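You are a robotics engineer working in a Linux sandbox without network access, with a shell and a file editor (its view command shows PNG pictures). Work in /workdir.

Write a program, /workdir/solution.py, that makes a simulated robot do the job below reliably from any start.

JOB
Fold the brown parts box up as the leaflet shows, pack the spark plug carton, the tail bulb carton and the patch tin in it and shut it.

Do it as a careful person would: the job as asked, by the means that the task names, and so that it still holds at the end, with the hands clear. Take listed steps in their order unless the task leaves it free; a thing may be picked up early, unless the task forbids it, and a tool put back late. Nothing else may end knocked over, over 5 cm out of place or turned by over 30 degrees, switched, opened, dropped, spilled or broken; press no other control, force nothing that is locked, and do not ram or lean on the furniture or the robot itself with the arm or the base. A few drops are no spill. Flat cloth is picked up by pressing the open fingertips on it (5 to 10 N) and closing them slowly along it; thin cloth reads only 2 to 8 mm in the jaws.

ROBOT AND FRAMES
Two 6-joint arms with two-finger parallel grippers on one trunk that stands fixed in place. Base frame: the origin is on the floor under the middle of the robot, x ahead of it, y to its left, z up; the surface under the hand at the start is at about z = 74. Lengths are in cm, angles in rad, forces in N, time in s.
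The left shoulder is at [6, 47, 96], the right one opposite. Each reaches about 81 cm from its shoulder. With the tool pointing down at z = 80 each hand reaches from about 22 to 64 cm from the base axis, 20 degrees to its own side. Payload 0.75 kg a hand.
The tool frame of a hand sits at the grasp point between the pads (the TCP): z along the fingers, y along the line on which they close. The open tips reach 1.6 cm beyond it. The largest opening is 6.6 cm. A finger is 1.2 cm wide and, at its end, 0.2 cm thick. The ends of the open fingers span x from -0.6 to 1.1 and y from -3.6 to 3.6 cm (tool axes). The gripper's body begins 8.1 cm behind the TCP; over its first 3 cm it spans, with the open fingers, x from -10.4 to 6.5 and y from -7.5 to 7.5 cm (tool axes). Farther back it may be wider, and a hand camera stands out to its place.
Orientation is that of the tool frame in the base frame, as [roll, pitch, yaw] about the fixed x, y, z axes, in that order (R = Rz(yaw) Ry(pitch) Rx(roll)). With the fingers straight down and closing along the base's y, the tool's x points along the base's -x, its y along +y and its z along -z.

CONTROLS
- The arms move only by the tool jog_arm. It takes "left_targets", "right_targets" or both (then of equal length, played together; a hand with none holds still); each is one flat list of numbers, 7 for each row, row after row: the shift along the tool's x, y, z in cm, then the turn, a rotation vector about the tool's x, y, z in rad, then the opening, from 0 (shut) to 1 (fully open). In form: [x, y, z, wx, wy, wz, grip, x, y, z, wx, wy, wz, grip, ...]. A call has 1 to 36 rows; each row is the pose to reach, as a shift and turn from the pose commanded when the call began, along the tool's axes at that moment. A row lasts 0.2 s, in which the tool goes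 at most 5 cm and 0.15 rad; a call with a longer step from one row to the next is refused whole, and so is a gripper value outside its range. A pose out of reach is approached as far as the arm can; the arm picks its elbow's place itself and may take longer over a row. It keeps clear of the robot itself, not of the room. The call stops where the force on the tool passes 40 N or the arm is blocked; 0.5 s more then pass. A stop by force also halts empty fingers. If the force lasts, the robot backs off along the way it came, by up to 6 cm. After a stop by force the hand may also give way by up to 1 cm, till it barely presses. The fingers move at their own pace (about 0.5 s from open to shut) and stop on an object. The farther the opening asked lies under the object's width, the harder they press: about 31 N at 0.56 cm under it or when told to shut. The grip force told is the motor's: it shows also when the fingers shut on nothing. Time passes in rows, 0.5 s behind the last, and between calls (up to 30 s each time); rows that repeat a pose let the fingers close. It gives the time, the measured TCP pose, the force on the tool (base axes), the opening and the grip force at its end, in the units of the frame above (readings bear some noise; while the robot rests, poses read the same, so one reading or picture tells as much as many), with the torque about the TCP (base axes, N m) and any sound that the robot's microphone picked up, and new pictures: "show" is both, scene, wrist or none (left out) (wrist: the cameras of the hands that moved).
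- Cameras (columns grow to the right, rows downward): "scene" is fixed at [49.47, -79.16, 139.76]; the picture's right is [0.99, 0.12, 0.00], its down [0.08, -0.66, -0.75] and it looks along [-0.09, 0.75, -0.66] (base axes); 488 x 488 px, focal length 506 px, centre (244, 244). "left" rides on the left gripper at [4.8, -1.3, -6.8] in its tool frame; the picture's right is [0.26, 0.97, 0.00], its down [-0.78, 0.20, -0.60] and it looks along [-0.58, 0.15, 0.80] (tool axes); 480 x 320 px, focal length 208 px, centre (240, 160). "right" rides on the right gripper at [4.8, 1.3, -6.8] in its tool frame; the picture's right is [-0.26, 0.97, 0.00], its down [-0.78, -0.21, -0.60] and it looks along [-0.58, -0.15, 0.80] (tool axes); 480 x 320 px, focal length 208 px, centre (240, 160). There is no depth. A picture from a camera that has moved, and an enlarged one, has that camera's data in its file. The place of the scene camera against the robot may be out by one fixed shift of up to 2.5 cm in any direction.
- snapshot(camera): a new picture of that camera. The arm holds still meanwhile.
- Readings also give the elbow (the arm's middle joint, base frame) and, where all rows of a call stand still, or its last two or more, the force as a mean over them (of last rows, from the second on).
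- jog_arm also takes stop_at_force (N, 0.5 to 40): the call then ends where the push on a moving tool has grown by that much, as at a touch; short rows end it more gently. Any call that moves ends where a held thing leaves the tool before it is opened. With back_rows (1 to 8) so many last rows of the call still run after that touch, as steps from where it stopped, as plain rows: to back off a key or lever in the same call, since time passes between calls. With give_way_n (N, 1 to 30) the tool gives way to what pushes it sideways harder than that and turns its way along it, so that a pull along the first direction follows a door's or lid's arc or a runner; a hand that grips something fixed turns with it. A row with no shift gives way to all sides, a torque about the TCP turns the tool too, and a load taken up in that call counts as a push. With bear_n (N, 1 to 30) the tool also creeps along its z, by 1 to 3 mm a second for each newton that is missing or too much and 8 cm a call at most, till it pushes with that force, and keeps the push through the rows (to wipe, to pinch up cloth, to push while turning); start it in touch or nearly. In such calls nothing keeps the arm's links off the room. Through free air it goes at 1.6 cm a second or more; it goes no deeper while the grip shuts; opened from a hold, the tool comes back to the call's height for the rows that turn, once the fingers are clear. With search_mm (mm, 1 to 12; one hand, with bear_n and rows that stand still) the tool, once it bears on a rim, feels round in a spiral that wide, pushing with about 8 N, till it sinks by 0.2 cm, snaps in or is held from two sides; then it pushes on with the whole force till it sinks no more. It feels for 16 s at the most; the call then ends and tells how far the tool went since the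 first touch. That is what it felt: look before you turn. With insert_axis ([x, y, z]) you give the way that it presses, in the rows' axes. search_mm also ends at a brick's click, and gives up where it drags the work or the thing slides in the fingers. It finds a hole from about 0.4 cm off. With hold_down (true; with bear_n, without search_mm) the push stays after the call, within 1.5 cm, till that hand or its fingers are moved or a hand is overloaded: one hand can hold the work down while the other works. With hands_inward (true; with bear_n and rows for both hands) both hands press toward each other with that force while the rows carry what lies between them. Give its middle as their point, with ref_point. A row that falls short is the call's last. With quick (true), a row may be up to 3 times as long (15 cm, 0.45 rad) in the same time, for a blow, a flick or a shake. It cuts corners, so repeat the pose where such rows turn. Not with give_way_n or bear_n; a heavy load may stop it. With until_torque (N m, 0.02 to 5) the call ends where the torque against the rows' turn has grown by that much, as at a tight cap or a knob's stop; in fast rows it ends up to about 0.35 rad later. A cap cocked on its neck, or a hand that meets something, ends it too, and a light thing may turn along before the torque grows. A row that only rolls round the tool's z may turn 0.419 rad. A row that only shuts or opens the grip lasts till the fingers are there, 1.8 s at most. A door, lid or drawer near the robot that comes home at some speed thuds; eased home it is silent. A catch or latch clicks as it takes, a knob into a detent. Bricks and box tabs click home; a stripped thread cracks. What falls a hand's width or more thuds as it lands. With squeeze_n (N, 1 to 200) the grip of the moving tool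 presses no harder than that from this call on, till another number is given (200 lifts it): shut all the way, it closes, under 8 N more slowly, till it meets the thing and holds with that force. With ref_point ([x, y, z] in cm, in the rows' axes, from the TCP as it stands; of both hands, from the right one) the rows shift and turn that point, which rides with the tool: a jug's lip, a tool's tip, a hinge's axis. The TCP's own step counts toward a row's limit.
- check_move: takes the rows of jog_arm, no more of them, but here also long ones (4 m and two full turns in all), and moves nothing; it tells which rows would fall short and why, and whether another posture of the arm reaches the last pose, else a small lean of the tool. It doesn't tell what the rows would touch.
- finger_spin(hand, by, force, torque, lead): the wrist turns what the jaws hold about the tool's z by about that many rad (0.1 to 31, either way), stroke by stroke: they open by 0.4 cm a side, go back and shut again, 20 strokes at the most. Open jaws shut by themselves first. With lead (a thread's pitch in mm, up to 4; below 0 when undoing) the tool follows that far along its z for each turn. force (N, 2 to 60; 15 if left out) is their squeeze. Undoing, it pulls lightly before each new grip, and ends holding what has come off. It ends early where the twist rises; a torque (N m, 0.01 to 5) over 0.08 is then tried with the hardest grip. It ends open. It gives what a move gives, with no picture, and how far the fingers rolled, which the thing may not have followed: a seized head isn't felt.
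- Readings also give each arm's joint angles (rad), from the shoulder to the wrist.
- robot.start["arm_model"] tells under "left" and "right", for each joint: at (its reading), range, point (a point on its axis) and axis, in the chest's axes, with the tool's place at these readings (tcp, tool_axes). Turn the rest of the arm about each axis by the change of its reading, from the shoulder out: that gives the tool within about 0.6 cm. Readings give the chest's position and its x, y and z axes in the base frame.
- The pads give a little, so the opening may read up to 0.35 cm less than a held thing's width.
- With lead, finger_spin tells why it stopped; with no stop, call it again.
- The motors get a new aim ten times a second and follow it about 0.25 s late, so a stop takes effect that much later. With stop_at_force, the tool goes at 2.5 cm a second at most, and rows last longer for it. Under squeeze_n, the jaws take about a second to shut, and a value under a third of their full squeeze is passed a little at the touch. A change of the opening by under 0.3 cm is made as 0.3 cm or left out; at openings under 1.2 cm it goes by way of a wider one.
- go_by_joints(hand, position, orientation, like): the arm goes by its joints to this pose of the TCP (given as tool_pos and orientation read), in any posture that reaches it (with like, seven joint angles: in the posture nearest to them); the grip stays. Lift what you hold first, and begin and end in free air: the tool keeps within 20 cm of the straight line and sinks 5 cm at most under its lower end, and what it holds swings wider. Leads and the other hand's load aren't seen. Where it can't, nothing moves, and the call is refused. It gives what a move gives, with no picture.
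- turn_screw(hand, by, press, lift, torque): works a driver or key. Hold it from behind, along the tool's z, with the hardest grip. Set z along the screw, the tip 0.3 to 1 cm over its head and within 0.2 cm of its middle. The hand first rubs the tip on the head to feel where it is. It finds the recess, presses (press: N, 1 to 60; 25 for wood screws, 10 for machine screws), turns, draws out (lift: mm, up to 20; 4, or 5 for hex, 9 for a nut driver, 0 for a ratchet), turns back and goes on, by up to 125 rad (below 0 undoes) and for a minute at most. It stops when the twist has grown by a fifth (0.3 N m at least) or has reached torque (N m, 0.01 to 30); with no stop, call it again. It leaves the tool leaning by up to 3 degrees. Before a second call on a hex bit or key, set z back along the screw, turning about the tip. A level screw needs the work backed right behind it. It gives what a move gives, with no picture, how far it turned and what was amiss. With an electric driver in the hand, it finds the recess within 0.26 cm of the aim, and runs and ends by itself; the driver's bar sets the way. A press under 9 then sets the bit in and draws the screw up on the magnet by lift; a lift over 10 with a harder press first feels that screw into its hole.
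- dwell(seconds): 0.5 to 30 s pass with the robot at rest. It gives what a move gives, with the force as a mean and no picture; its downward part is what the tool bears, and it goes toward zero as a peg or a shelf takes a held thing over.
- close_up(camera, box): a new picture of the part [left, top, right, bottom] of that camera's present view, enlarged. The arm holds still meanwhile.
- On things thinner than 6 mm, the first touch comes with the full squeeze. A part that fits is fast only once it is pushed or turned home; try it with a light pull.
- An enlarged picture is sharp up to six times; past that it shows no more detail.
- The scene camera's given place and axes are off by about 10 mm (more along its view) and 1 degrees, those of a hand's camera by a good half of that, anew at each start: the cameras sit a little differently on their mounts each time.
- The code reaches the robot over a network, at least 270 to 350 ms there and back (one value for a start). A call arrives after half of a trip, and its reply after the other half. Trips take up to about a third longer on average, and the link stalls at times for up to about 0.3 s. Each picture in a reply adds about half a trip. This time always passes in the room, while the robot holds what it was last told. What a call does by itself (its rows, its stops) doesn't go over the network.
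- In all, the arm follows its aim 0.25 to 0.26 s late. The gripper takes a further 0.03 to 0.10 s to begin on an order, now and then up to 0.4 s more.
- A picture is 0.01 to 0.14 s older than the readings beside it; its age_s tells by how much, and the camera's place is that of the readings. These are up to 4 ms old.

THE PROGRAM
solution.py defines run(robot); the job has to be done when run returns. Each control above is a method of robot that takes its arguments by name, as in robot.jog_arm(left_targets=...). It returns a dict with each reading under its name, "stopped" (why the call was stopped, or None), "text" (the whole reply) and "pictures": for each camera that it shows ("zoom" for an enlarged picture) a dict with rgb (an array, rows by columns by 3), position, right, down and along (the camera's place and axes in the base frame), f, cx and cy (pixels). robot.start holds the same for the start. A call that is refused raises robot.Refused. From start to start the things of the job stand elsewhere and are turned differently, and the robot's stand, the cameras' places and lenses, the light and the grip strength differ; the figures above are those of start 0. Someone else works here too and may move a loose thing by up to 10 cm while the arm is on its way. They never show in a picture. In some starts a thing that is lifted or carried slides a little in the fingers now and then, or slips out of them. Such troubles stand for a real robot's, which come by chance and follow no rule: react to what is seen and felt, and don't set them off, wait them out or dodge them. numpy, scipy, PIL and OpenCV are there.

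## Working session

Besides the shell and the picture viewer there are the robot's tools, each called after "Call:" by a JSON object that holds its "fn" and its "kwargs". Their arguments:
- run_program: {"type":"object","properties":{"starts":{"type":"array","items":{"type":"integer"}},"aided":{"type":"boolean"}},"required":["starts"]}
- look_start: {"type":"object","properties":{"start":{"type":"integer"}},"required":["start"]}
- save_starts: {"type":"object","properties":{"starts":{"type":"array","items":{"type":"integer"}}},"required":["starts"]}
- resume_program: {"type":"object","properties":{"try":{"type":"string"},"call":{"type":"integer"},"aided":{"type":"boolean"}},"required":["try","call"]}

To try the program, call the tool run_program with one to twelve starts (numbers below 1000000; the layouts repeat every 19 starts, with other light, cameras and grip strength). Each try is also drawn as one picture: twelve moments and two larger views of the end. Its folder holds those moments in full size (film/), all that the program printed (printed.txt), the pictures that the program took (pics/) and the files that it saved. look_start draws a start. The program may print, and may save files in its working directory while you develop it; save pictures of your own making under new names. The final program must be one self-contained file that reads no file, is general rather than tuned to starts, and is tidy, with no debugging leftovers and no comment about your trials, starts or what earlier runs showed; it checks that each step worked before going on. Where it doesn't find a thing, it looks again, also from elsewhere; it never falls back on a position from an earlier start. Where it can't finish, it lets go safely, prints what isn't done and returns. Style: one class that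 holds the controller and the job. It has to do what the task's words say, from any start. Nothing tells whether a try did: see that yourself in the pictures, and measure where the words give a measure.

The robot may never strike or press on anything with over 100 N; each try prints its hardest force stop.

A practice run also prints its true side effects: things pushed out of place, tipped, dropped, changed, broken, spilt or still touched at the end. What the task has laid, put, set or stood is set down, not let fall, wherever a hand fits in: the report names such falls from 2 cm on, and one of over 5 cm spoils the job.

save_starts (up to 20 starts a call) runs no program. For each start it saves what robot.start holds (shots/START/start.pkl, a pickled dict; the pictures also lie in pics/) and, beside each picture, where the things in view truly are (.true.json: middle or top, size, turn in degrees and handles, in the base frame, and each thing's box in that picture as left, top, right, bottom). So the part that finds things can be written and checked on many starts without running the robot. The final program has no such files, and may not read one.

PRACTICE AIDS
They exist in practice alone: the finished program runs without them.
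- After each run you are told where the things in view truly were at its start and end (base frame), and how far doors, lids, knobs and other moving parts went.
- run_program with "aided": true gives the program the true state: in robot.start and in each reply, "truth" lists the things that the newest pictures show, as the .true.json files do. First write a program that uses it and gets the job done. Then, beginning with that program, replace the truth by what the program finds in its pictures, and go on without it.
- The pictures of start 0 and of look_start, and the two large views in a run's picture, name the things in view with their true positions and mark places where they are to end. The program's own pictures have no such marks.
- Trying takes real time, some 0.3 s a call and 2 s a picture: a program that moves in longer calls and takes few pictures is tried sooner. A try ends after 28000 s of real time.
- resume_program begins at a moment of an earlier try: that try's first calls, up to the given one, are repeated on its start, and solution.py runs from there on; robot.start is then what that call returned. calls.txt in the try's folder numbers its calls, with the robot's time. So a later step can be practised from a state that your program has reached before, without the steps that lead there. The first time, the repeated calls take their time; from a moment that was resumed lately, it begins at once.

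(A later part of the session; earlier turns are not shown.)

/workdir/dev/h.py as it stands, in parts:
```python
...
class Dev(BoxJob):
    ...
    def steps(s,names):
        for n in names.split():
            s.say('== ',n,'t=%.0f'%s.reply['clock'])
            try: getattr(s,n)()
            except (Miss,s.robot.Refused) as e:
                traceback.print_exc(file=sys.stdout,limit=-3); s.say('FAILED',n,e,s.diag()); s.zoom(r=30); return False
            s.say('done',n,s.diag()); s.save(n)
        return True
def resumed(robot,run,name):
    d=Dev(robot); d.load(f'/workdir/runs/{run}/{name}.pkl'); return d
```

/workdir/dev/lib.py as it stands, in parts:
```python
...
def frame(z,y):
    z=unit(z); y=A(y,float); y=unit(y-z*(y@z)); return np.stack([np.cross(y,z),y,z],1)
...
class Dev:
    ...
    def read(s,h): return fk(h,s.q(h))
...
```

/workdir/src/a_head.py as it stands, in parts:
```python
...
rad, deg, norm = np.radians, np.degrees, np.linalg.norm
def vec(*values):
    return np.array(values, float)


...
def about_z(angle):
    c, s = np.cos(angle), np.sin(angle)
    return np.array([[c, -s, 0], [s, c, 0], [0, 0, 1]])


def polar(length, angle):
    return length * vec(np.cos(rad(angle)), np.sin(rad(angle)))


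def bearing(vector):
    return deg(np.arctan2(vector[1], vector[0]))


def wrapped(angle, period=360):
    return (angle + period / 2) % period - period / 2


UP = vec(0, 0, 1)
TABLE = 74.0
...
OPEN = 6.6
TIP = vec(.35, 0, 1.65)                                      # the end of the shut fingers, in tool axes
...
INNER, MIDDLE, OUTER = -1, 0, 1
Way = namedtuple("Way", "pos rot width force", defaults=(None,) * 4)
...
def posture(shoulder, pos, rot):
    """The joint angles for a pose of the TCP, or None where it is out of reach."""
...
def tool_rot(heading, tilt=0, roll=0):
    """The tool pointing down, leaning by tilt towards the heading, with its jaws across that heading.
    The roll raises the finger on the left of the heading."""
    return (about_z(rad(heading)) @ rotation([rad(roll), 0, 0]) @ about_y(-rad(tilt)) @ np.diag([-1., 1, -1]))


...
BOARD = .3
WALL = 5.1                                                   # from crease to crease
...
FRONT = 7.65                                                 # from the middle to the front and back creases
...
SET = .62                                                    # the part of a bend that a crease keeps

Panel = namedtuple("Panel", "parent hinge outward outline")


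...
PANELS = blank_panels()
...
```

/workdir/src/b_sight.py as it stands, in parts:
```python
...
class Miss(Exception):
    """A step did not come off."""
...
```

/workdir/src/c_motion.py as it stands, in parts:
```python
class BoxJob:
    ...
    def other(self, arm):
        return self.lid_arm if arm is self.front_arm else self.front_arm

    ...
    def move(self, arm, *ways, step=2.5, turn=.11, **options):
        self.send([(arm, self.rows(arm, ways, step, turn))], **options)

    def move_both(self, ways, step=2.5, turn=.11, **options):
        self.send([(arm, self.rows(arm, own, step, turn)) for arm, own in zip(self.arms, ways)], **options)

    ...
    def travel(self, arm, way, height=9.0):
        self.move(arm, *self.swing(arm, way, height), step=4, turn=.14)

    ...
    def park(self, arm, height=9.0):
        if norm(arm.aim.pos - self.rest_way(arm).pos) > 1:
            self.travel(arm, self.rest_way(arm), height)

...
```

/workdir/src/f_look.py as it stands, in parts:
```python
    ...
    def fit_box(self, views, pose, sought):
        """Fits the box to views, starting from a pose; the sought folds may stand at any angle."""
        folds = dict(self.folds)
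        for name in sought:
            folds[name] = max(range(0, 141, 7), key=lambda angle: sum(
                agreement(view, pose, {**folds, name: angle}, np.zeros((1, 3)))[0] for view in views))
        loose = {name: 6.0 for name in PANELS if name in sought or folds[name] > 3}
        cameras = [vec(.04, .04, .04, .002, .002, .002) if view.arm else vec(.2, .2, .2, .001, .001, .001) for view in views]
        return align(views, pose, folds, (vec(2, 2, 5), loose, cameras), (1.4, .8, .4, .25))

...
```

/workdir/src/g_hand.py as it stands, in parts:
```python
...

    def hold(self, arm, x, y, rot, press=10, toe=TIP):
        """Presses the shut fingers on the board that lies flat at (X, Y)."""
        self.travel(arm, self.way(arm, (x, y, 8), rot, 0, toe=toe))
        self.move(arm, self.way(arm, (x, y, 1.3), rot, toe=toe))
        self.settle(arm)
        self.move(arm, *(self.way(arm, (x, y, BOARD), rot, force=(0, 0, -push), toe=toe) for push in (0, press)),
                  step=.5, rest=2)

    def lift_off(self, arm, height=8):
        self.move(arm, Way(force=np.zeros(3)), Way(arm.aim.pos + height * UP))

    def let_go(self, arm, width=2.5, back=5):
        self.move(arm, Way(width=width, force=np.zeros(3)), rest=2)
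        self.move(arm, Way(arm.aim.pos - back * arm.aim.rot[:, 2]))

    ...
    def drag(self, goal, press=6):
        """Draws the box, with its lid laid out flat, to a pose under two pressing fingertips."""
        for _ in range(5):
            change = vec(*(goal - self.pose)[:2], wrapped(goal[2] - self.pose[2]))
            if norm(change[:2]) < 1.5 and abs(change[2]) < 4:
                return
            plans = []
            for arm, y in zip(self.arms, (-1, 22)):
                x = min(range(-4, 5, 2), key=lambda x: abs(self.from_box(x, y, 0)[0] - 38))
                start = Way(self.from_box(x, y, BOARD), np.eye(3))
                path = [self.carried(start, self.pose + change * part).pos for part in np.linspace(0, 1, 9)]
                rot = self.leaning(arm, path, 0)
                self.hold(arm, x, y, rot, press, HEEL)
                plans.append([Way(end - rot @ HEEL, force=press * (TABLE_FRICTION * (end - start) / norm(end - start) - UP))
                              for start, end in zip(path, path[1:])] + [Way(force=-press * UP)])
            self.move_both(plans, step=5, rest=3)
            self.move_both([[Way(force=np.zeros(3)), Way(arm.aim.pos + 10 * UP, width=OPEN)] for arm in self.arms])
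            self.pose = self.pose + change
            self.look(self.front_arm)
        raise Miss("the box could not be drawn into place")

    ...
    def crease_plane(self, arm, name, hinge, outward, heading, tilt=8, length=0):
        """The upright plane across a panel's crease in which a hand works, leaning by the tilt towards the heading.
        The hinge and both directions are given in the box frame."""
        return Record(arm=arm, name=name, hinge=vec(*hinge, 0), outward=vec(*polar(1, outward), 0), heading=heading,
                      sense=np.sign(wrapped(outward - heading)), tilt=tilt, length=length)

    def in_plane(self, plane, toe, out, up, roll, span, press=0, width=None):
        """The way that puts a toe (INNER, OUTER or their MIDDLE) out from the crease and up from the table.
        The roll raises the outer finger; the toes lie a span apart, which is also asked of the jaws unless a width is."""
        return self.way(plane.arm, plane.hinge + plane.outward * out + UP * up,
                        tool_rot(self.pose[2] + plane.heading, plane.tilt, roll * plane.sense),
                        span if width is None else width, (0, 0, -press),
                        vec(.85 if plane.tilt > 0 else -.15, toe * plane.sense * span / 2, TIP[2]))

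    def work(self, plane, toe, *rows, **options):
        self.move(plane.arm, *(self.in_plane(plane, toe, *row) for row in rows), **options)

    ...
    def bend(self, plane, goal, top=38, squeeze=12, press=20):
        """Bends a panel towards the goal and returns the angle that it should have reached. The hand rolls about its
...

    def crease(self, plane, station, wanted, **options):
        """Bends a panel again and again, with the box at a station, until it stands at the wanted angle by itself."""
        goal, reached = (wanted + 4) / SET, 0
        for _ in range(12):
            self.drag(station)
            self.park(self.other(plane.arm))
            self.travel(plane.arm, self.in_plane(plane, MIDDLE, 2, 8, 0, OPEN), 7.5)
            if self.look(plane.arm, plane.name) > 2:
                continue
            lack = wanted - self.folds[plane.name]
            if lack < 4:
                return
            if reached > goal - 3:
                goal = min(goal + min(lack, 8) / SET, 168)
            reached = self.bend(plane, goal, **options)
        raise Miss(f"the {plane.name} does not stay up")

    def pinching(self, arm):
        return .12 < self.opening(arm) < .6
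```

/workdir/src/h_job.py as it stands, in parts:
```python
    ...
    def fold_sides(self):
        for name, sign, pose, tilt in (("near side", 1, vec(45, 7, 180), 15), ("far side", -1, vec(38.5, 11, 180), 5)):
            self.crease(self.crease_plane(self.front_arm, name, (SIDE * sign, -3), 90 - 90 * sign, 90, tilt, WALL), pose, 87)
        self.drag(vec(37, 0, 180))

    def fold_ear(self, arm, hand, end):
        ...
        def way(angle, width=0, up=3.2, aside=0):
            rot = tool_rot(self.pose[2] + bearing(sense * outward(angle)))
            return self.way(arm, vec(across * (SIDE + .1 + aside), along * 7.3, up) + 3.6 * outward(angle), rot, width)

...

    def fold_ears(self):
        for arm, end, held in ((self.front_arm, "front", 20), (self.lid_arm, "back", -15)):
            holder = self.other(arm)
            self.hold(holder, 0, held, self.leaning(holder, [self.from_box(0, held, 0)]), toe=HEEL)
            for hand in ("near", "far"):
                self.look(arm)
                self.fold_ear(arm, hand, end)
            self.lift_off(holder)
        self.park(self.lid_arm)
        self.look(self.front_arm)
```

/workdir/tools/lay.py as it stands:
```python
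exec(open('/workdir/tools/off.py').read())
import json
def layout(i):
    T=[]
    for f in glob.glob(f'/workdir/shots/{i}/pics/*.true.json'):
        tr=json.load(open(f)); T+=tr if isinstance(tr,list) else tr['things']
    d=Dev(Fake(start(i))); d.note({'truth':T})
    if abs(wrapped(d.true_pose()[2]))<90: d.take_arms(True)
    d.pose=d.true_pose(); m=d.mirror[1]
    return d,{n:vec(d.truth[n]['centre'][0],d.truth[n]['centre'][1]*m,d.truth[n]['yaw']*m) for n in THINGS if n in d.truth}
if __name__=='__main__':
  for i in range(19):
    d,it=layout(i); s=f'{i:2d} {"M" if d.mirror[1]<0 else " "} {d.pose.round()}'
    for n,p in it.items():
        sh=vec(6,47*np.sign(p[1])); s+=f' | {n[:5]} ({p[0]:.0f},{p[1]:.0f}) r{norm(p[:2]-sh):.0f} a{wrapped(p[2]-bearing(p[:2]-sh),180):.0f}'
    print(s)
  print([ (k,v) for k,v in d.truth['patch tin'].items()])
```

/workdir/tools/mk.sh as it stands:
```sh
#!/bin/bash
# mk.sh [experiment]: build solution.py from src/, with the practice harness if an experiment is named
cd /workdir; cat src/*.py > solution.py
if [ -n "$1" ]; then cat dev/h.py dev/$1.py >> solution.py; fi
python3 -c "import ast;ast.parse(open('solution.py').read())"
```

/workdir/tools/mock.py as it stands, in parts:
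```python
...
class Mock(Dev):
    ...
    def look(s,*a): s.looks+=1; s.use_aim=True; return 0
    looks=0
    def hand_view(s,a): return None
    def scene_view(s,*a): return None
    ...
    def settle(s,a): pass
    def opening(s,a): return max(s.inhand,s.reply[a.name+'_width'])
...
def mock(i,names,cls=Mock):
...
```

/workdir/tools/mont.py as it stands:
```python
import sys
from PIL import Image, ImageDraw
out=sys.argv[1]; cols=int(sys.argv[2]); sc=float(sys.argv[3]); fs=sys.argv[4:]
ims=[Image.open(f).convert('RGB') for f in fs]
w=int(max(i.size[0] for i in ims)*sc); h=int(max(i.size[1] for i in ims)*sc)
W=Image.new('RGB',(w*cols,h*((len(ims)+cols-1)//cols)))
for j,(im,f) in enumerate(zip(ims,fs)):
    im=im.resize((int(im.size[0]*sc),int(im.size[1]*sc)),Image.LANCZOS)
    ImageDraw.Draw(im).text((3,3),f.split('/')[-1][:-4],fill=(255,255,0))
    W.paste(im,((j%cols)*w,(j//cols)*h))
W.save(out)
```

```bash
cd /workdir; cat tools/last.sh; grep -v " 0.15 \| -2.6 " runs/075_start11/printed.txt | cut -c1-170 | head -70
```

```text
#!/bin/bash
# montage of the newest run's zoom pictures, and the head of its prints
r=$(ls -d /workdir/runs/* | tail -1); echo $r
n=$(wc -c < $r/printed.txt); if [ $n -gt 2900 ]; then head -c $((n-2800)) $r/printed.txt; fi
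f=$(ls $r/pics/*zoom.png 2>/dev/null); [ -n "$f" ] && python3 /workdir/tools/mont.py /workdir/pics/a.png ${1:-3} ${2:-0.9} $f
 51 ==  fold_sides t=120
 63 look () moved 0.5 pose [ 44.7   6.7 180.7] err [-0.62 -0.42 -0.28] share 1.00 
 67 look ('near side',) moved 0.3 pose [ 44.7   7.  180.8] err [-0.63 -0.14 -0.21] share 0.99 
 77     [-0.87  0.3  38.    5.9 ] in [-0.55  0.32] out [3.69 3.56] w 5.34 sh 0.3 F [ 7 -8 24] ns=46 box(45.1,7.4,181)t0
 79     [-0.87  8.    0.    6.6 ] in [-0.81  8.11] out [5.72 8.12] w 6.53 sh 0.4 F [-1  1 -1] ns=22 box(45.4,7.3,182)t0
 82 look ('near side',) moved 0.2 pose [ 44.8   7.1 181.3] err [-0.6  -0.2  -0.69] share 0.99 ns=21/22
 86     [-1.22  0.3   0.    5.7 ] in [-1.    0.21] out [4.75 0.25] w 5.75 sh -0.1 F [-1  1 21] ns=22 box(45.2,7.3,182)t0
 87     [-1.   0.3 38.   5.4] in [-0.92  0.34] out [3.06 3.37] w 5.0 sh 0.4 F [  8 -10  26] ns=66 box(45.2,7.4,182)t0
 89     [-1.   8.   0.   6.6] in [-0.9   7.79] out [5.7  7.78] w 6.6 sh 0.4 F [ 0  1 -2] ns=36 box(45.4,7.3,182)t0
 92 look ('near side',) moved 0.0 pose [ 44.8   7.1 181.9] err [-0.62 -0.15 -0.11] share 0.99 ns=37/36
 97     [-1.72  0.3   0.    5.7 ] in [-1.26  0.19] out [4.38 0.26] w 5.64 sh -0.1 F [-3  3 17] ns=36 box(45.2,7.4,182)t0
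 98     [-1.26  0.3  38.    4.53] in [-1.04  0.31] out [1.82 2.5 ] w 3.6 sh 0.1 F [ 4 -4 20] ns=93 box(45.1,7.5,182)t0
100     [-1.26  8.    0.    6.6 ] in [-1.15  7.96] out [5.45 7.97] w 6.6 sh 0.4 F [ 0  0 -2] ns=52 box(45.2,7.4,182)t0
103 look ('near side',) moved 0.2 pose [ 44.6   7.2 182. ] err [-0.55 -0.18 -0.05] share 1.00 ns=53/52
107     [-2.6  0.3  0.   5.7] in [-2.45  0.24] out [3.3  0.26] w 5.75 sh -0.1 F [-2  1 18] ns=52 box(45.2,7.4,182)t0
108     [-2.45  0.3  38.    1.6 ] in [-2.43  0.3 ] out [-1.22  1.24] w 1.53 sh 0.7 F [ 8 -8 25] ns=138 nfe=-7 nbe=-7 box(45.1,7.4,182)t0
110     [-2.45  8.    0.    6.6 ] in [-2.4   7.96] out [4.2  7.97] w 6.6 sh 0.3 F [ 0  0 -2] ns=82 box(45.4,7.3,182)t0
113 look ('near side',) moved 0.2 pose [ 44.8   7.1 181.9] err [-0.59 -0.21 -0.08] share 0.99 ns=87/82
124 look () moved 1.1 pose [ 39.4  10.3 180.1] err [-0.59 -0.38 -0.86] share 0.99 ns=83/82
128 look ('far side',) moved 0.1 pose [ 39.5  10.4 180.3] err [-0.52 -0.3  -0.75] share 0.99 ns=83/82
139     [-0.56  0.3  38.    5.66] in [-0.06  0.35] out [3.84 3.4 ] w 4.96 sh 0.4 F [-3  3 15] ns=82 fs=41 box(40.1,10.8,181)t0
141     [-0.56  8.    0.    6.6 ] in [-0.46  8.13] out [6.1  8.11] w 6.56 sh 0.5 F [-2  1 -2] ns=82 fs=18 box(39.7,10.9,181)t0
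144 look ('far side',) moved 0.3 pose [ 39.2  10.5 180.6] err [-0.5  -0.37 -0.39] share 0.99 ns=82/82 fs=19/18
147     [-1.17  0.3   0.    5.7 ] in [-0.98  0.31] out [4.87 0.32] w 5.85 sh -0.1 F [-3  2 24] ns=82 fs=18 box(39.8,10.9,181)t0
148     [-0.98  0.3  38.    5.5 ] in [-0.37  0.5 ] out [3.06 3.13] w 4.32 sh 0.3 F [-4  1 17] ns=81 fs=57 box(39.3,10.8,181)t0
150     [-0.98  8.    0.    6.6 ] in [-0.83  7.97] out [5.77 7.96] w 6.6 sh 0.7 F [ 0  0 -1] ns=81 fs=27 box(39.0,10.9,182)t0
153 look ('far side',) moved 0.8 pose [ 38.4  10.5 181.3] err [-0.56 -0.38 -0.66] share 0.98 ns=82/81 fs=27/27
157     [-1.38  0.3   0.    5.7 ] in [-1.19  0.25] out [4.66 0.24] w 5.85 sh -0.1 F [-4  2 20] ns=81 fs=27 box(39.0,10.9,182)t0
158     [-1.19  0.3  38.    5.15] in [-0.77  0.32] out [2.7  3.01] w 4.39 sh 0.5 F [-5  2 12] ns=81 fs=73 box(38.9,10.9,182)t0
160     [-1.19  8.    0.    6.6 ] in [-1.08  8.17] out [5.52 8.2 ] w 6.6 sh 0.6 F [-1  0 -2] ns=81 fs=40 box(38.6,11.0,182)t0
163 look ('far side',) moved 0.5 pose [ 38.   10.6 181.8] err [-0.62 -0.35 -0.18] share 0.98 ns=82/81 fs=40/40
167     [-1.87  0.3   0.    5.7 ] in [-1.71  0.26] out [3.93 0.28] w 5.64 sh -0.0 F [-1  0 23] ns=81 fs=40 box(38.6,11.0,182)t0
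168     [-1.71  0.3  38.    1.29] in [-1.72  0.29] out [-0.72  1.06] w 1.26 sh 0.8 F [ 0 -3 21] ns=81 fs=134 box(38.6,11.0,182)t0
170     [-1.71  8.    0.    6.6 ] in [-1.66  8.12] out [4.9 8.1] w 6.56 sh 0.6 F [ 0  1 -1] ns=81 fs=78 box(38.5,11.0,182)t0
173 look ('far side',) moved 0.1 pose [ 37.9  10.6 181.9] err [-0.59 -0.36 -0.15] share 0.99 ns=82/81 fs=79/78
176     [-4.6  0.3  0.   5.7] in [-4.42  0.26] out [1.26 0.28] w 5.68 sh -0.1 F [-3  2 20] ns=81 fs=78 box(38.5,11.0,182)t0
177     [-4.42  0.3  38.    2.72] in [-4.22  0.35] out [-2.12  1.96] w 2.65 sh 1.3 F [-1  0 16] ns=81 fs=140 ffe=-11 fbe=-11 box(38.6,11.0,182)t0
179     [-4.42  8.    0.    6.6 ] in [-4.46  8.01] out [2.14 7.98] w 6.6 sh 0.6 F [-1  1 -2] ns=81 fs=84 ffe=-4 fbe=-4 box(38.3,11.0,182)t0
182 look ('far side',) moved 0.2 pose [ 37.7  10.7 182. ] err [-0.59 -0.35  0.03] share 0.96 ns=82/81 fs=84/84
194 look () moved 1.3 pose [ 37.5   1.2 179.8] err [-0.56 -0.49 -0.23] share 0.97 ns=82/81 fs=85/84
194 done fold_sides ns=81 fs=84 ffe=-4 fbe=-4 box(38.1,1.7,180)t0
saved fold_sides at call 194
194 ==  fold_ears t=483
199 look () moved 0.1 pose [ 37.5   1.2 179.9] err [-0.63 -0.53 -0.05] share 0.94 ns=82/81 fs=84/84
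209 look () moved 0.1 pose [ 37.4   1.3 180.2] err [-0.62 -0.43  0.15] share 0.87 ns=84/82 nfe=90/88 fs=84/84
224 look () moved 0.1 pose [ 37.5   1.3 180. ] err [-0.63 -0.36 -0.01] share 0.90 ns=83/82 nfe=90/88 fs=84/84 ffe=87/86
233 look () moved 0.1 pose [ 37.4   1.4 180.2] err [-0.59 -0.32  0.24] share 0.90 ns=84/82 nfe=90/88 nbe=90/88 fs=84/84 ffe=87/86
246 look () moved 0.1 pose [ 37.3   1.3 179.7] err [-0.58 -0.32 -0.31] share 0.93 ns=83/82 nfe=90/88 nbe=90/88 fs=85/84 ffe=87/86 fbe=90/86
246 done fold_ears ns=82 nfe=88 nbe=88 fs=84 ffe=86 fbe=86 box(37.9,1.6,180)t0
saved fold_ears at call 246
```

View /workdir/runs/075_start11/film.png

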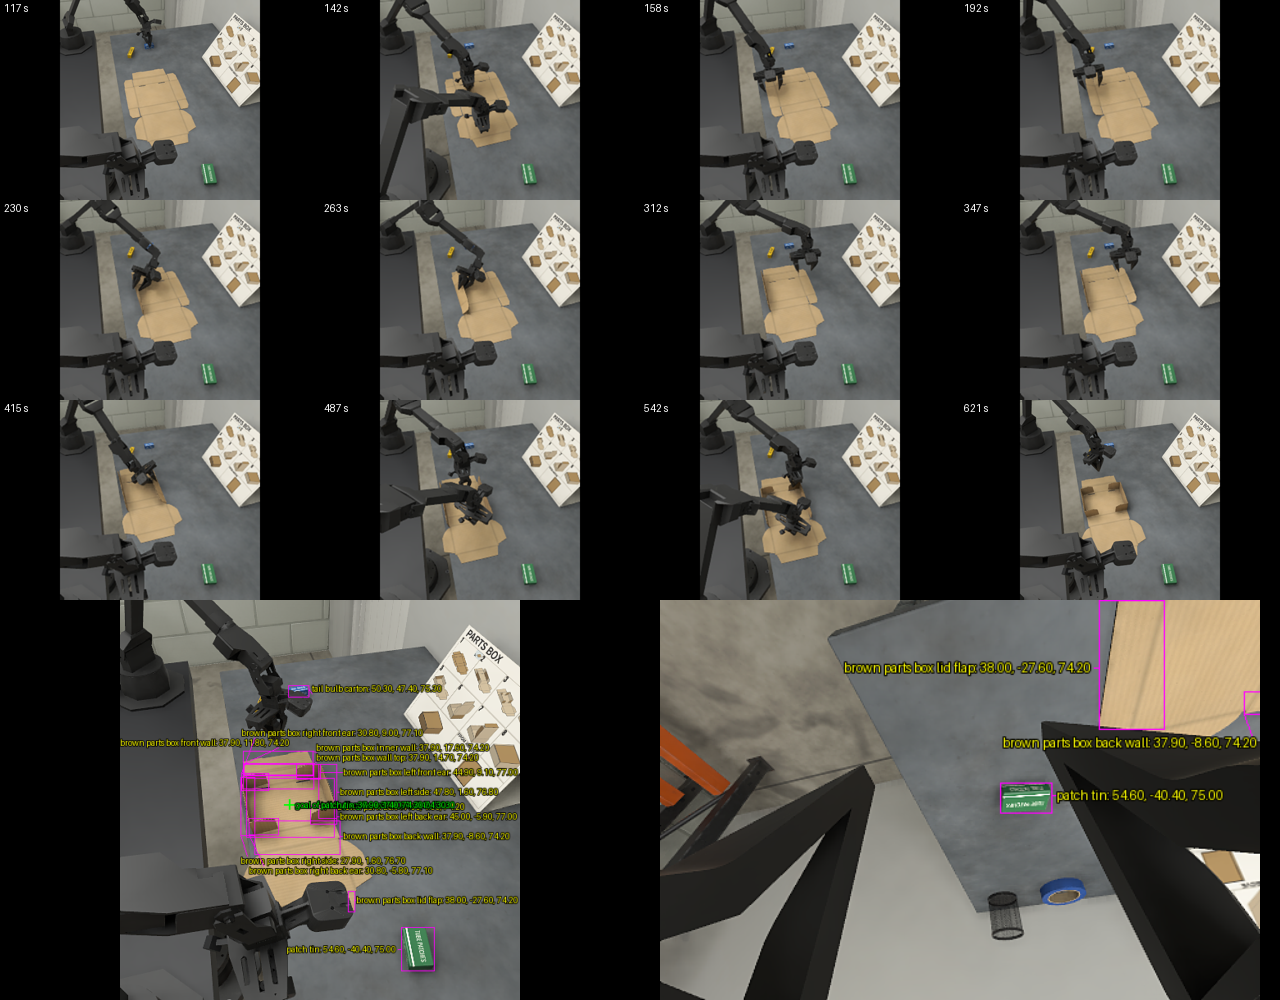

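```bash
cd /workdir; cat dev/e16.py; for r in 053 054 055 056; do echo == $r; cut -c1-200 runs/${r}_start11/printed.txt | head -40; done
```

```text
def run(robot):
    d=Dev(robot); d.load('/workdir/runs/048_start11/free.pkl'); d.fix(); d.hide=('Rbe','Lbe')
    k=Pinch(d,'left',(-.2,-7.65,0),(0,-1,0),(-1,0,0),8); k.side=-1; ro=-50; w=5.5
    k.go((9,13,-10,w),(7.5,7,ro,w),tag='out'); d.settle('left')
    pol=lambda a,r=8.7:(r*np.cos(rad(a)),r*np.sin(rad(a)),ro,w)
    k.go(pol(50),pol(60),pol(70),pol(80),step=1,tag='80')
    k.go(pol(90),pol(100),(-2.9,8,ro,w),step=1,tag='in')
    k.side=1
    k.go((.3,3.4,ro,w),step=1,tag='up'); d.zoom()
    k.go((.3,3.3,-35,4.6),step=1,turn=.07,tag='35')
    k.go((.3,3.2,-20,4),step=1,turn=.07,tag='20'); d.zoom()
    k.go((.3,2.5,0,3),step=1,turn=.07,tag='0'); d.zoom(); d.save('rolled')
    k.side=0
    k.go((-.33,2.2,0,1,0,0),rest=4,squeeze_n=200,tag='pinch'); d.zoom()
    letgo(d,'left',3,6); d.zoom(); d.save('front')
== 053
133 low in (9.25 0.03 3.04) out (11.95 -0.00 0.60) w 3.64 sh 0.3 F [-2  1  1] Ls=87 Rfe=88 Lfe=88 top=14 in=-1 box(0.1,-0.0,0.1) y-179 t0
134 under in (7.24 0.05 3.06) out (9.95 0.04 0.63) w 3.64 sh 0.2 F [-2  2  2] Ls=87 Rfe=88 Lfe=88 top=14 in=-1 box(0.1,-0.0,0.1) y-179 t0
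136 30 in (5.63 -0.09 6.87) out (8.35 -0.11 4.46) w 3.64 sh 0.1 F [ 1  0 -4] Rs=83 Ls=87 Rfe=88 Lfe=88 fw=15 top=24 in=5 box(0.1,-0.0,0.1) y-179 t0
137 up in (-3.34 0.35 11.41) out (-0.83 0.34 9.16) w 3.37 sh 0.7 F [-2  4  2] Rs=83 Ls=87 Rfe=88 Lfe=89 fw=82 top=26 in=7 box(0.1,-0.0,0.1) y-179 t0
139 off in (10.33 0.09 7.13) out (12.83 0.09 4.87) w 3.37 sh 1.0 F [ 2 -1 -2] Rs=83 Ls=87 Rfe=88 Lfe=88 fw=35 top=15 in=1 box(0.1,-0.0,0.1) y-179 t0
saved free at call 139
140 out in (8.48 -0.04 6.35) out (12.15 -0.02 2.29) w 5.47 sh 0.9 F [0 0 2] Rs=83 Ls=87 Rfe=88 Lfe=88 fw=35 top=15 in=1 box(0.0,0.0,0.1) y-179 t0
141 100 in (-1.38 0.23 9.02) out (2.28 0.20 4.95) w 5.47 sh 0.2 F [-1  3  2] Rs=83 Ls=87 Rfe=90 Lfe=90 fw=90 top=21 in=3 box(0.0,0.0,0.1) y-179 t0
142 45 in (-2.60 0.30 8.10) out (0.77 0.29 4.18) w 5.17 sh 0.3 F [-2  5  4] Rs=83 Ls=87 Rfe=93 Lfe=92 fw=91 top=35 in=10 box(0.0,0.0,0.1) y-179 t0
143 70 in (-3.52 0.27 7.03) out (0.60 0.25 3.91) w 5.17 sh -0.0 F [-3  5  4] Rs=84 Ls=87 Rfe=96 Lfe=101 fw=91 top=54 in=11 box(0.0,0.0,0.1) y-179 t0
144 90 in (-3.93 0.28 5.76) out (0.44 0.28 3.62) w 4.86 sh -0.3 F [-4  6  6] Rs=86 Ls=87 Rfe=99 Lfe=100 fw=91 top=71 in=14 box(0.0,0.0,0.1) y-179 t0
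146 120 in (-3.81 0.21 4.47) out (0.10 0.20 3.44) w 4.05 sh -0.3 F [-3  3  7] Rs=88 Ls=88 Rfe=97 Lfe=97 fw=91 top=75 in=34 box(0.0,0.0,0.1) y-179 t0
STOPPED stopped in row 4 (left hand): the held thing left the tool; the commanded pose is now the measured one
148 145 in (-2.79 0.59 3.83) out (0.39 0.56 3.49) w 3.2 sh -2.9 F [-4 10 15] Rs=90 Ls=90 Rfe=90 Lfe=90 fw=90 top=97 in=29 box(-0.1,0.1,0.1) y-179 t0
150 pinch in (-1.60 1.10 3.71) out (-0.21 1.06 3.64) w 1.39 sh -9.6 F [-3 13 15] Rs=90 Ls=90 Rfe=90 Lfe=90 fw=89 top=97 in=63 box(-0.6,0.4,0.2) y-180 t0
153 off l [ 0.64 -7.34  7.92] err [-0.   -0.03 -0.13] F [-1  1 -2] Rs=84 Ls=87 Rfe=88 Lfe=88 fw=52 top=55 in=32 box(0.1,0.3,0.2) y-177 t0
saved front at call 154
== 054
140 out in (8.48 -0.04 6.35) out (12.15 -0.02 2.29) w 5.47 sh 0.9 F [0 0 0] Rs=83 Ls=87 Lfe=88 fw=35 top=15 in=1 box(0.0,0.0,0.1) y-179 t0
141 100 in (-1.27 0.25 8.97) out (2.39 0.23 4.90) w 5.47 sh 0.1 F [-2  4  2] Rs=83 Ls=87 Lfe=90 fw=89 top=21 in=3 box(0.0,0.0,0.1) y-179 t0
142 45 in (-2.65 0.31 8.14) out (0.73 0.30 4.22) w 5.17 sh 0.4 F [-2  4  4] Rs=83 Ls=87 Lfe=91 fw=91 top=36 in=10 box(0.0,0.0,0.1) y-179 t0
143 70 in (-3.50 0.23 7.05) out (0.57 0.24 3.94) w 5.13 sh -0.0 F [-2  5  4] Rs=84 Ls=87 Lfe=99 fw=91 top=54 in=11 box(0.0,0.0,0.1) y-179 t0
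144 90 in (-3.91 0.31 5.80) out (0.40 0.32 3.64) w 4.83 sh -0.0 F [-3  4  6] Rs=86 Ls=87 Lfe=98 fw=91 top=73 in=13 box(0.0,0.0,0.1) y-179 t0
145 120 in (-3.79 0.25 4.47) out (0.13 0.25 3.42) w 4.05 sh -0.6 F [-2  4  6] Rs=89 Ls=89 Lfe=96 fw=91 top=80 in=28 box(0.0,0.0,0.1) y-179 t0
147 alone in (-3.87 0.17 4.39) out (0.05 0.18 3.35) w 4.05 sh -0.3 F [-3  3  5] Rs=90 Ls=89 Lfe=96 fw=91 top=84 in=26 box(0.0,0.0,0.1) y-179 t0
saved half at call 148
149 145 in (-3.22 0.17 3.41) out (0.10 0.17 3.07) w 3.33 sh -0.4 F [-2  1  6] Rs=90 Ls=90 Rfe=91 Lfe=91 fw=89 top=97 in=31 box(0.0,0.1,0.1) y-179 t0
STOPPED stopped in row 3 (left hand): the held thing left the tool; the commanded pose is now the measured one
152 pinch in (-1.87 0.12 2.64) out (0.00 0.11 2.62) w 1.87 sh -0.1 F [-1  1  8] Rs=90 Ls=90 Rfe=90 Lfe=90 fw=89 top=97 in=63 box(0.0,0.2,0.1) y-180 t0
154 pinch in (-1.80 0.12 2.61) out (-0.03 0.11 2.59) w 1.77 sh -2.0 F [-2  2  7] Rs=90 Ls=90 Rfe=90 Lfe=90 fw=89 top=95 in=65 box(0.0,0.2,0.1) y-180 t0
157 off l [ 0.47 -7.49  7.67] err [-0.18 -0.15 -0.38] F [ 0  1 -3] Rs=89 Ls=89 Rfe=89 Lfe=89 fw=88 top=87 in=53 bw=1 lid=1 box(0.7,-1.6,4.2) y-179 t9
saved front at call 158
== 055
149 a in (-4.37 0.31 3.07) out (0.17 0.30 2.62) w 4.56 sh -0.2 F [-2  3  3] Rs=90 Ls=90 Rfe=93 Lfe=93 fw=91 top=96 in=26 box(0.0,0.1,0.1) y-179 t0
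STOPPED stopped in row 3 (left hand): the held thing left the tool; the commanded pose is now the measured one
151 b in (-3.55 0.29 2.01) out (0.19 0.28 1.89) w 3.74 sh 0.7 F [-1  1  6] Rs=90 Ls=90 Rfe=92 Lfe=92 fw=90 top=98 in=40 box(0.0,0.1,0.1) y-179 t0
152 c in (-2.76 0.24 1.21) out (0.10 0.23 1.19) w 2.86 sh -0.2 F [-2  2  6] Rs=90 Ls=90 Rfe=91 Lfe=91 fw=90 top=98 in=56 box(0.0,0.1,0.1) y-179 t0
154 pinch in (-2.15 0.13 1.15) out (0.06 0.12 1.12) w 2.21 sh -0.1 F [ 2 -5  1] Rs=90 Ls=90 Rfe=90 Lfe=90 fw=89 top=91 in=71 box(0.1,0.1,0.1) y-179 t0
155 pinch in (-1.60 0.12 1.19) out (0.03 0.11 1.17) w 1.63 sh -1.9 F [ 2 -4  2] Rs=89 Ls=90 Rfe=90 Lfe=90 fw=89 top=77 in=92 box(0.1,0.1,0.2) y-179 t0
25.6
saved pinched at call 156
157 roll in (-1.32 0.21 1.05) out (0.17 0.19 1.24) w 1.5 sh -3.6 F [-2  4  7] Rs=88 Ls=89 Rfe=91 Lfe=91 fw=90 top=70 in=103 box(0.0,0.1,0.2) y-180 t0
158 roll in (-0.88 0.24 1.17) out (-0.07 0.24 1.05) w 0.82 sh 1.5 F [ 2 -2  0] Rs=88 Ls=88 Rfe=90 Lfe=90 fw=90 top=71 in=110 bw=-2 box(0.0,0.2,1.3) y-179 t8
159 roll in (-0.83 0.19 1.08) out (-0.01 0.19 1.07) w 0.82 sh 0.6 F [-3  4 10] Rs=88 Ls=88 Rfe=90 Lfe=90 fw=90 top=71 in=109 box(-0.1,0.1,0.2) y-179 t0
161 open in (-2.92 0.05 0.52) out (2.32 0.04 0.54) w 5.24 sh 0.2 F [-2  2  1] Rs=88 Ls=88 Rfe=90 Lfe=90 fw=90 top=70 in=108 box(-0.1,0.1,0.2) y-179 t0
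== 056
Rs=88 Ls=88 Rfe=90 Lfe=90 fw=90 top=70 in=108 box(0.0,0.0,0.2) y-179 t0
167 over l [-0.   -7.21  6.12] err [-0.   -0.02 -0.18] F [-1  2  0] Rs=88 Ls=88 Rfe=90 Lfe=90 fw=90 top=70 in=108 box(0.0,0.0,0.2) y-179 t0
168 press l [ 0.05 -7.25  5.68] err [ 0.05 -0.06  0.18] F [ 1 -2 11] Rs=88 Ls=88 Rfe=90 Lfe=90 fw=90 top=70 in=108 box(0.0,0.0,0.1) y-179 t0
169 press l [ 0.11 -7.3   5.63] err [ 0.11 -0.1   0.13] F [ 0 -1 15] Rs=88 Ls=88 Rfe=90 Lfe=90 fw=90 top=70 in=108 box(0.0,0.0,0.1) y-179 t0
170 press l [ 0.07 -7.34  5.62] err [ 0.07 -0.14  0.12] F [ 0  0 20] Rs=88 Ls=88 Rfe=90 Lfe=90 fw=90 top=70 in=108 box(0.0,0.0,0.1) y-179 t0
171 press l [ 0.07 -7.34  5.62] err [ 0.07 -0.14  0.12] F [-1  1 25] Rs=88 Ls=88 Rfe=90 Lfe=90 fw=90 top=70 in=108 box(0.0,0.0,0.2) y-179 t0
clock: 517.2
left_tool_pos: [36.01, 6.75, 80.88]
left_orientation: [3.088, 0.147, 1.562]
left_force: [0.6, -0.5, 22.7]
left_mean force: [0.61, -0.56, 24.74]
left_ft_torque: [-0.16, -0.49, 0.05]
left_width: 3.98
left_finger_force: 1.0
left_joint angles: [0.911, 0.614, 0.0, 1.538, 0.063, 0.841, -0.703]
left_elbow: [19.61, 29.48, 117.14]
right_tool_pos: [26.59, -37.72, 107.36]
right_orientation: [-3.129, 0.038, 3.11]
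right_force: [0.2, 0.9, -1.3]
right_mean force: [0.49, -0.07, -0.24]
right_ft_torque: [0.02, -0.07, 0.01]
right_width: 6.56
right_finger_force: 0.0
right_joint angles: [0.449, -0.459, 0.0, 1.969, -0.028, 1.602, 0.478]
right_elbow: [-1.2, -50.42, 125.49]
left joints allow a turn about the tool's z of: [2.269, -3.665]
chest position: [-0.02, 0.0, 95.99]
chest axes: [[1.0, 0.0, 0.0003], [0.0, 1.0, 0.0001], [-0.0003, -0.0001, 1.0]]
173 off l [ 0.05 -7.12 13.56] err [0.05 0.07 0.06] F [-1  0 -2] Ls=88 Lfe=90 fw=90 top=70 in=108 box(0.0,0.0,0.2) y-179 t0
saved front at call 174
```

```bash
cd /workdir; python3 - <<'E'
s=open('src/g_hand.py').read()
old=s[s.index("    def crease(self"):s.index("    def pinching(")]
s=s.replace(old,'''    def crease(self, plane, station, least, goal, **options):
        """Bends a panel again and again, with the box at a station, until it stands at the least angle by itself."""
        reached = 0
        for _ in range(12):
            self.drag(station)
            self.park(self.other(plane.arm))
            self.travel(plane.arm, self.in_plane(plane, MIDDLE, 2, 8, 0, OPEN), 7.5)
            if self.look(plane.arm, plane.name) > 2:
                continue
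            lack = least - self.folds[plane.name]
            if lack <= 0:
                return
            if reached > goal - 3:
                goal = min(goal + min(lack + 3, 8) / SET, 168)
            reached = self.bend(plane, goal, **options)
        raise Miss(f"the {plane.name} does not stay up")

''')
s=s.replace('''                              for start, end in zip(path, path[1:])] + [Way(force=-press * UP)])
            self.move_both(plans, step=5, rest=3)
            self.move_both([[Way(force=np.zeros(3)), Way''','''                              for start, end in zip(path, path[1:])])
            self.move_both(plans, step=5, rest=3)
            self.move_both([[Way(force=-press * UP), Way(force=np.zeros(3)), Way''')
s=s.replace('''    def hold(self, arm, x, y, rot, press=10, toe=TIP):
        """Presses the shut fingers on the board that lies flat at (X, Y)."""
        self.travel(arm, self.way(arm, (x, y, 8), rot, 0, toe=toe))
        self.move(arm, self.way(arm, (x, y, 1.3), rot, toe=toe))
        self.settle(arm)
        self.move(arm, *(self.way(arm, (x, y, BOARD), rot, force=(0, 0, -push), toe=toe) for push in (0, press)),
                  step=.5, rest=2)
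''','''    def hold(self, arm, x, y, rot, press=10, toe=TIP, z=BOARD, width=0):
        """Presses the fingertips down on the box at a point of its frame."""
        self.travel(arm, self.way(arm, (x, y, 8), rot, width, toe=toe))
        self.move(arm, self.way(arm, (x, y, z + 1), rot, toe=toe))
        self.settle(arm)
        self.move(arm, *(self.way(arm, (x, y, z), rot, force=(0, 0, -push), toe=toe) for push in (0, press)),
                  step=.5, rest=2)
''')
open('src/g_hand.py','w').write(s)

s=open('src/f_look.py').read()
s=s.replace('''        loose = {name: 6.0 for name in PANELS if name in sought or folds[name] > 3}
''','''        loose = {name: 6.0 for name, panel in PANELS.items()
                 if name in sought or folds[name] > 3 or ("ear" in name and folds[panel.parent] > 60)}
''')
open('src/f_look.py','w').write(s)

s=open('src/h_job.py').read()
s=s.replace("tilt, WALL), pose, 87)","tilt, WALL), pose, 81, 146)").replace("        self.drag(vec(37, 0, 180))\n","")
s=s.replace('''    def fold_ears(self):
''','''    def fold_ears(self):
        self.drag(MIDDLE_STATION)
''')
s+='''
    def raise_front(self, plane):
        """Gets a fingertip under the lifted edge of the front and pushes the whole front upright once."""
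        arm, holder = self.arms
        self.work(plane, OUTER, (11.8, 4, -5, OPEN), (12.5, 2, -45, 3.5))
        self.hold(holder, 0, 1, tool_rot(self.pose[2] + 180, 5, 30), 12)
        self.settle(arm)
        if self.folds["front"] < 25:
            self.work(plane, OUTER, (11.8, .5, -42, 3.5), (9.7, .5, -42, 3.5), step=.7)
            self.work(plane, OUTER, *((*polar(9.2, angle) + (0, .15), -45, 3.5)
                                      for angle in (*range(10, 91, 10), 97, 97, 97, 80, 65, 50, 38)), (13, 4, -48, 3.5), step=1.2)

    def roll_over(self, plane):
        """Folds the inner wall over the ears and pinches it home. Tells whether its tabs have caught."""
        def toes(inner, outer):
            return (*inner, bearing(vec(*outer) - inner), norm(vec(*outer) - inner))

        arm, holder = self.arms
        clicks = self.clicks
        self.work(plane, INNER, toes((8.8, 6.2), (12.5, 2.1)))
        self.work(plane, INNER, toes((4.6, 6.9), (8.3, 2.8)), toes((1.3, 7.5), (5, 3.4)), toes((-1.2, 8), (2.5, 3.9)),
                  toes((-2.85, 8.1), (.6, 4.1)), step=1)
        self.work(plane, INNER, toes((-3.7, 6.75), (.5, 3.6)), toes((-3.9, 5.45), (.5, 3.3)), toes((-3.7, 3.8), (.5, 2.8)),
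                  step=.7, turn=.07)
        self.lift_off(holder, 10)
        self.park(holder)
        self.work(plane, INNER, toes((-4.1, 2.7), (.4, 2.3)), toes((-3.5, 1.6), (.4, 1.5)), toes((-2.5, .9), (.4, .9)),
                  step=.7, turn=.07)
        self.work(plane, MIDDLE, (-.7, .8, 0, 2), rest=3, squeeze_n=200)
        self.work(plane, MIDDLE, (-.33, .85, 0, 1, 0, 0), rest=3)
        for rock in (5, 7, 9, 11):
            self.work(plane, MIDDLE, *((-.33, .85, roll, 1, 0, 0) for roll in (-rock, -rock, 4, 4, 0)), rest=2)
            if self.opening(arm) < 1:
                break
        home = self.opening(arm) < 1 or self.clicks > clicks + 1
        self.let_go(arm, 3, 8)
        return home

    def fold_front(self):
        """Stands the front wall up, rolls the inner wall over the ears and presses its tabs into the floor."""
        arm = self.front_arm
        edge = self.crease_plane(arm, "inner", (0, -13.3), -90, 180, 8, 5.05)
        plane = self.crease_plane(arm, "front", (0, -FRONT), -90, 180)
        for _ in range(4):
            if self.folds["front"] < 25:
                self.crease(edge, MIDDLE_STATION, 11, 50, top=40, squeeze=4)
            self.raise_front(plane)
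            self.look(arm, "front")
            if self.folds["front"] < 25:
                self.lift_off(self.lid_arm)
                self.move(arm, Way(arm.aim.pos + 8 * UP))
                continue
            home = self.roll_over(plane)
            self.folds.update({"front": 90, "top": 85, "inner": 95} if home else {"front": 55, "top": 55, "inner": 35})
            self.look(arm, "front")
            if home and self.folds["front"] > 80:
                self.hold(arm, 0, -7, tool_rot(self.pose[2] + 90), 18, z=5.5, width=4)
                self.lift_off(arm, 4)
                self.folds.update({"top": 90, "inner": 90})
                return
        raise Miss("the front wall does not lock")

    def fold_wings(self):
        arm = self.lid_arm
        for name, sign, tilt in (("near wing", 1, 4), ("far wing", -1, -4)):
            self.crease(self.crease_plane(arm, name, (9.2 * sign, 21.5), 90 - 90 * sign, -90, tilt, 4.27), LID_STATION, 91, 160)
'''
open('src/h_job.py','w').write(s)
s=open('src/a_head.py').read()
s=s.replace("\nPanel = namedtuple","MIDDLE_STATION, LID_STATION = vec(37, 0, 180), vec(43, -2, 180)      # poses of the box that suit the arms\n\nPanel = namedtuple")
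open('src/a_head.py','w').write(s)
s=open('tools/mock.py').read()
s=s.replace("    def hand_view(s,a)","    def raise_front(s,p): super().raise_front(p); s.folds['front']=35\n    def hand_view(s,a)")
open('tools/mock.py','w').write(s)
E
cat > dev/x3.py <<'E'
def run(robot):
    d=resumed(robot,'075_start11','fold_ears'); d.steps('fold_front')
E
tools/mk.sh x3;  python3 tools/mock.py '[11]' 'fold_sides fold_ears fold_front fold_wings' -c
```

```text
11 t=568 calls 182 looks 28 1 [('fold_front', 'left', array([38., 19., 79.]), array([-0.59,  0.4 ,  2.13, -1.  ,  0.37,  0.28]), np.float64(0.41))] [('near side', 42), ('near side', 70), ('near side', 141), ('far side', 42), ('far side', 70), ('far side', 141), ('inner', 45), ('near wing', 50), ('near wing', 88), ('near wing', 157), ('far wing', 50), ('far wing', 88), ('far wing', 157)]
```

```bash
cd /workdir; cat > tools/r5.py <<'E'
__name__='x'
exec(open('/workdir/tools/r3.py').read())
def qq(side,box,hinge,outward,heading,tilt,toe,u,up,roll,span):
    sh=vec(6,47*side,96); Rb=about_z(rad(box[2])); sense=np.sign(wrapped(outward-heading))
    R=tool_rot(box[2]+heading,tilt,roll*sense); t=vec(.85,toe*sense*span/2,1.65)
    return posture(sh,vec(*box[:2],TABLE)+Rb@(vec(*hinge,0)+vec(*polar(u,outward),up))-R@t,R)
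if __name__=='x':
 for box in((37,0,180),(38.5,1.5,180),(36,-1,180)):
  for tilt in(-15,-8,0,8,15):
    print(box,tilt,[ (lambda q:None if q is None else (round(q[2],2),round(q[3],2),round(q[4],2)))(qq(1,box,(0,-7.65),-90,180,tilt,*r)) for r in((1,12.5,2,-45,3.5),(1,6.5,6.6,-45,3.5),(1,-1.1,9.3,-45,3.5),(-1,-2.85,8.1,-48,5.5),(-1,-4.1,2.7,-5,4.5),(0,-.33,.85,5,1))])
E
python3 tools/r5.py | sed 's/np.float64//g'
```

```text
(37, 0, 180) -15 [((1.9), (-1.07), (0.98)), ((1.8), (-1.05), (0.99)), ((1.6), (-1.02), (0.97)), ((1.66), (-1.16), (0.94)), ((1.11), (-0.26), (1.26)), ((0.99), (-0.14), (1.4))]
(37, 0, 180) -8 [((2.01), (-1.2), (0.86)), ((1.91), (-1.15), (0.84)), ((1.71), (-1.08), (0.81)), ((1.78), (-1.27), (0.8)), ((1.23), (-0.18), (1.11)), ((1.12), (-0.05), (1.26))]
(37, 0, 180) 0 [((2.13), (-1.42), (0.73)), ((2.02), (-1.31), (0.68)), ((1.83), (-1.18), (0.63)), ((1.89), (-1.46), (0.64)), ((1.36), (-0.07), (0.96)), ((1.25), (0.06), (1.12))]
(37, 0, 180) 8 [((2.23), (-1.72), (0.63)), ((2.13), (-1.57), (0.53)), ((1.93), (-1.35), (0.45)), ((1.99), (-1.75), (0.5)), ((1.46), (0.08), (0.82)), ((1.36), (0.2), (0.99))]
(37, 0, 180) 15 [((2.32), (-2.06), (0.59)), ((2.21), (-1.91), (0.44)), ((2.0), (-1.65), (0.3)), ((2.06), (-2.14), (0.42)), ((1.54), (0.26), (0.72)), ((1.45), (0.34), (0.9))]
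(38.5, 1.5, 180) -15 [((1.85), (-1.03), (1.02)), ((1.77), (-1.02), (1.03)), ((1.58), (-1.0), (1.01)), ((1.64), (-1.13), (0.98)), ((1.11), (-0.26), (1.27)), ((1.0), (-0.13), (1.4))]
(38.5, 1.5, 180) -8 [((1.97), (-1.15), (0.89)), ((1.88), (-1.11), (0.88)), ((1.7), (-1.06), (0.85)), ((1.76), (-1.23), (0.83)), ((1.24), (-0.18), (1.12)), ((1.13), (-0.05), (1.26))]
(38.5, 1.5, 180) 0 [((2.09), (-1.35), (0.76)), ((2.0), (-1.27), (0.72)), ((1.81), (-1.16), (0.67)), ((1.88), (-1.41), (0.67)), ((1.37), (-0.07), (0.95)), ((1.27), (0.06), (1.11))]
(38.5, 1.5, 180) 8 [((2.2), (-1.63), (0.65)), ((2.11), (-1.51), (0.57)), ((1.92), (-1.33), (0.48)), ((1.98), (-1.69), (0.53)), ((1.48), (0.08), (0.81)), ((1.38), (0.2), (0.97))]
(38.5, 1.5, 180) 15 [((2.29), (-1.95), (0.61)), ((2.19), (-1.83), (0.47)), ((2.0), (-1.6), (0.34)), ((2.06), (-2.05), (0.45)), ((1.56), (0.25), (0.7)), ((1.47), (0.35), (0.87))]
(36, -1, 180) -15 [((1.92), (-1.1), (0.96)), ((1.82), (-1.07), (0.96)), ((1.61), (-1.03), (0.95)), ((1.67), (-1.18), (0.92)), ((1.11), (-0.26), (1.26)), ((0.98), (-0.14), (1.4))]
(36, -1, 180) -8 [((2.03), (-1.24), (0.83)), ((1.92), (-1.17), (0.82)), ((1.72), (-1.09), (0.79)), ((1.79), (-1.29), (0.77)), ((1.23), (-0.18), (1.11)), ((1.11), (-0.06), (1.27))]
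(36, -1, 180) 0 [((2.15), (-1.46), (0.71)), ((2.04), (-1.34), (0.66)), ((1.83), (-1.19), (0.6)), ((1.9), (-1.49), (0.61)), ((1.35), (-0.06), (0.96)), ((1.24), (0.06), (1.12))]
(36, -1, 180) 8 [((2.25), (-1.78), (0.62)), ((2.14), (-1.61), (0.51)), ((1.93), (-1.37), (0.42)), ((1.99), (-1.8), (0.48)), ((1.45), (0.09), (0.83)), ((1.35), (0.2), (1.0))]
(36, -1, 180) 15 [((2.33), (-2.12), (0.58)), ((2.21), (-1.98), (0.42)), ((2.0), (-1.69), (0.27)), ((2.06), (-2.2), (0.4)), ((1.53), (0.26), (0.73)), ((1.43), (0.34), (0.91))]
```

```bash
cd /workdir; sed -i 's/plane = self.crease_plane(arm, "front", (0, -FRONT), -90, 180)/plane = self.crease_plane(arm, "front", (-.4, -FRONT), -90, 180, 2)/' src/h_job.py; tools/mk.sh x3;  python3 tools/mock.py '[11]' 'fold_sides fold_ears fold_front fold_wings'
```

```text
11 t=568 calls 182 looks 28 0 [] 
```

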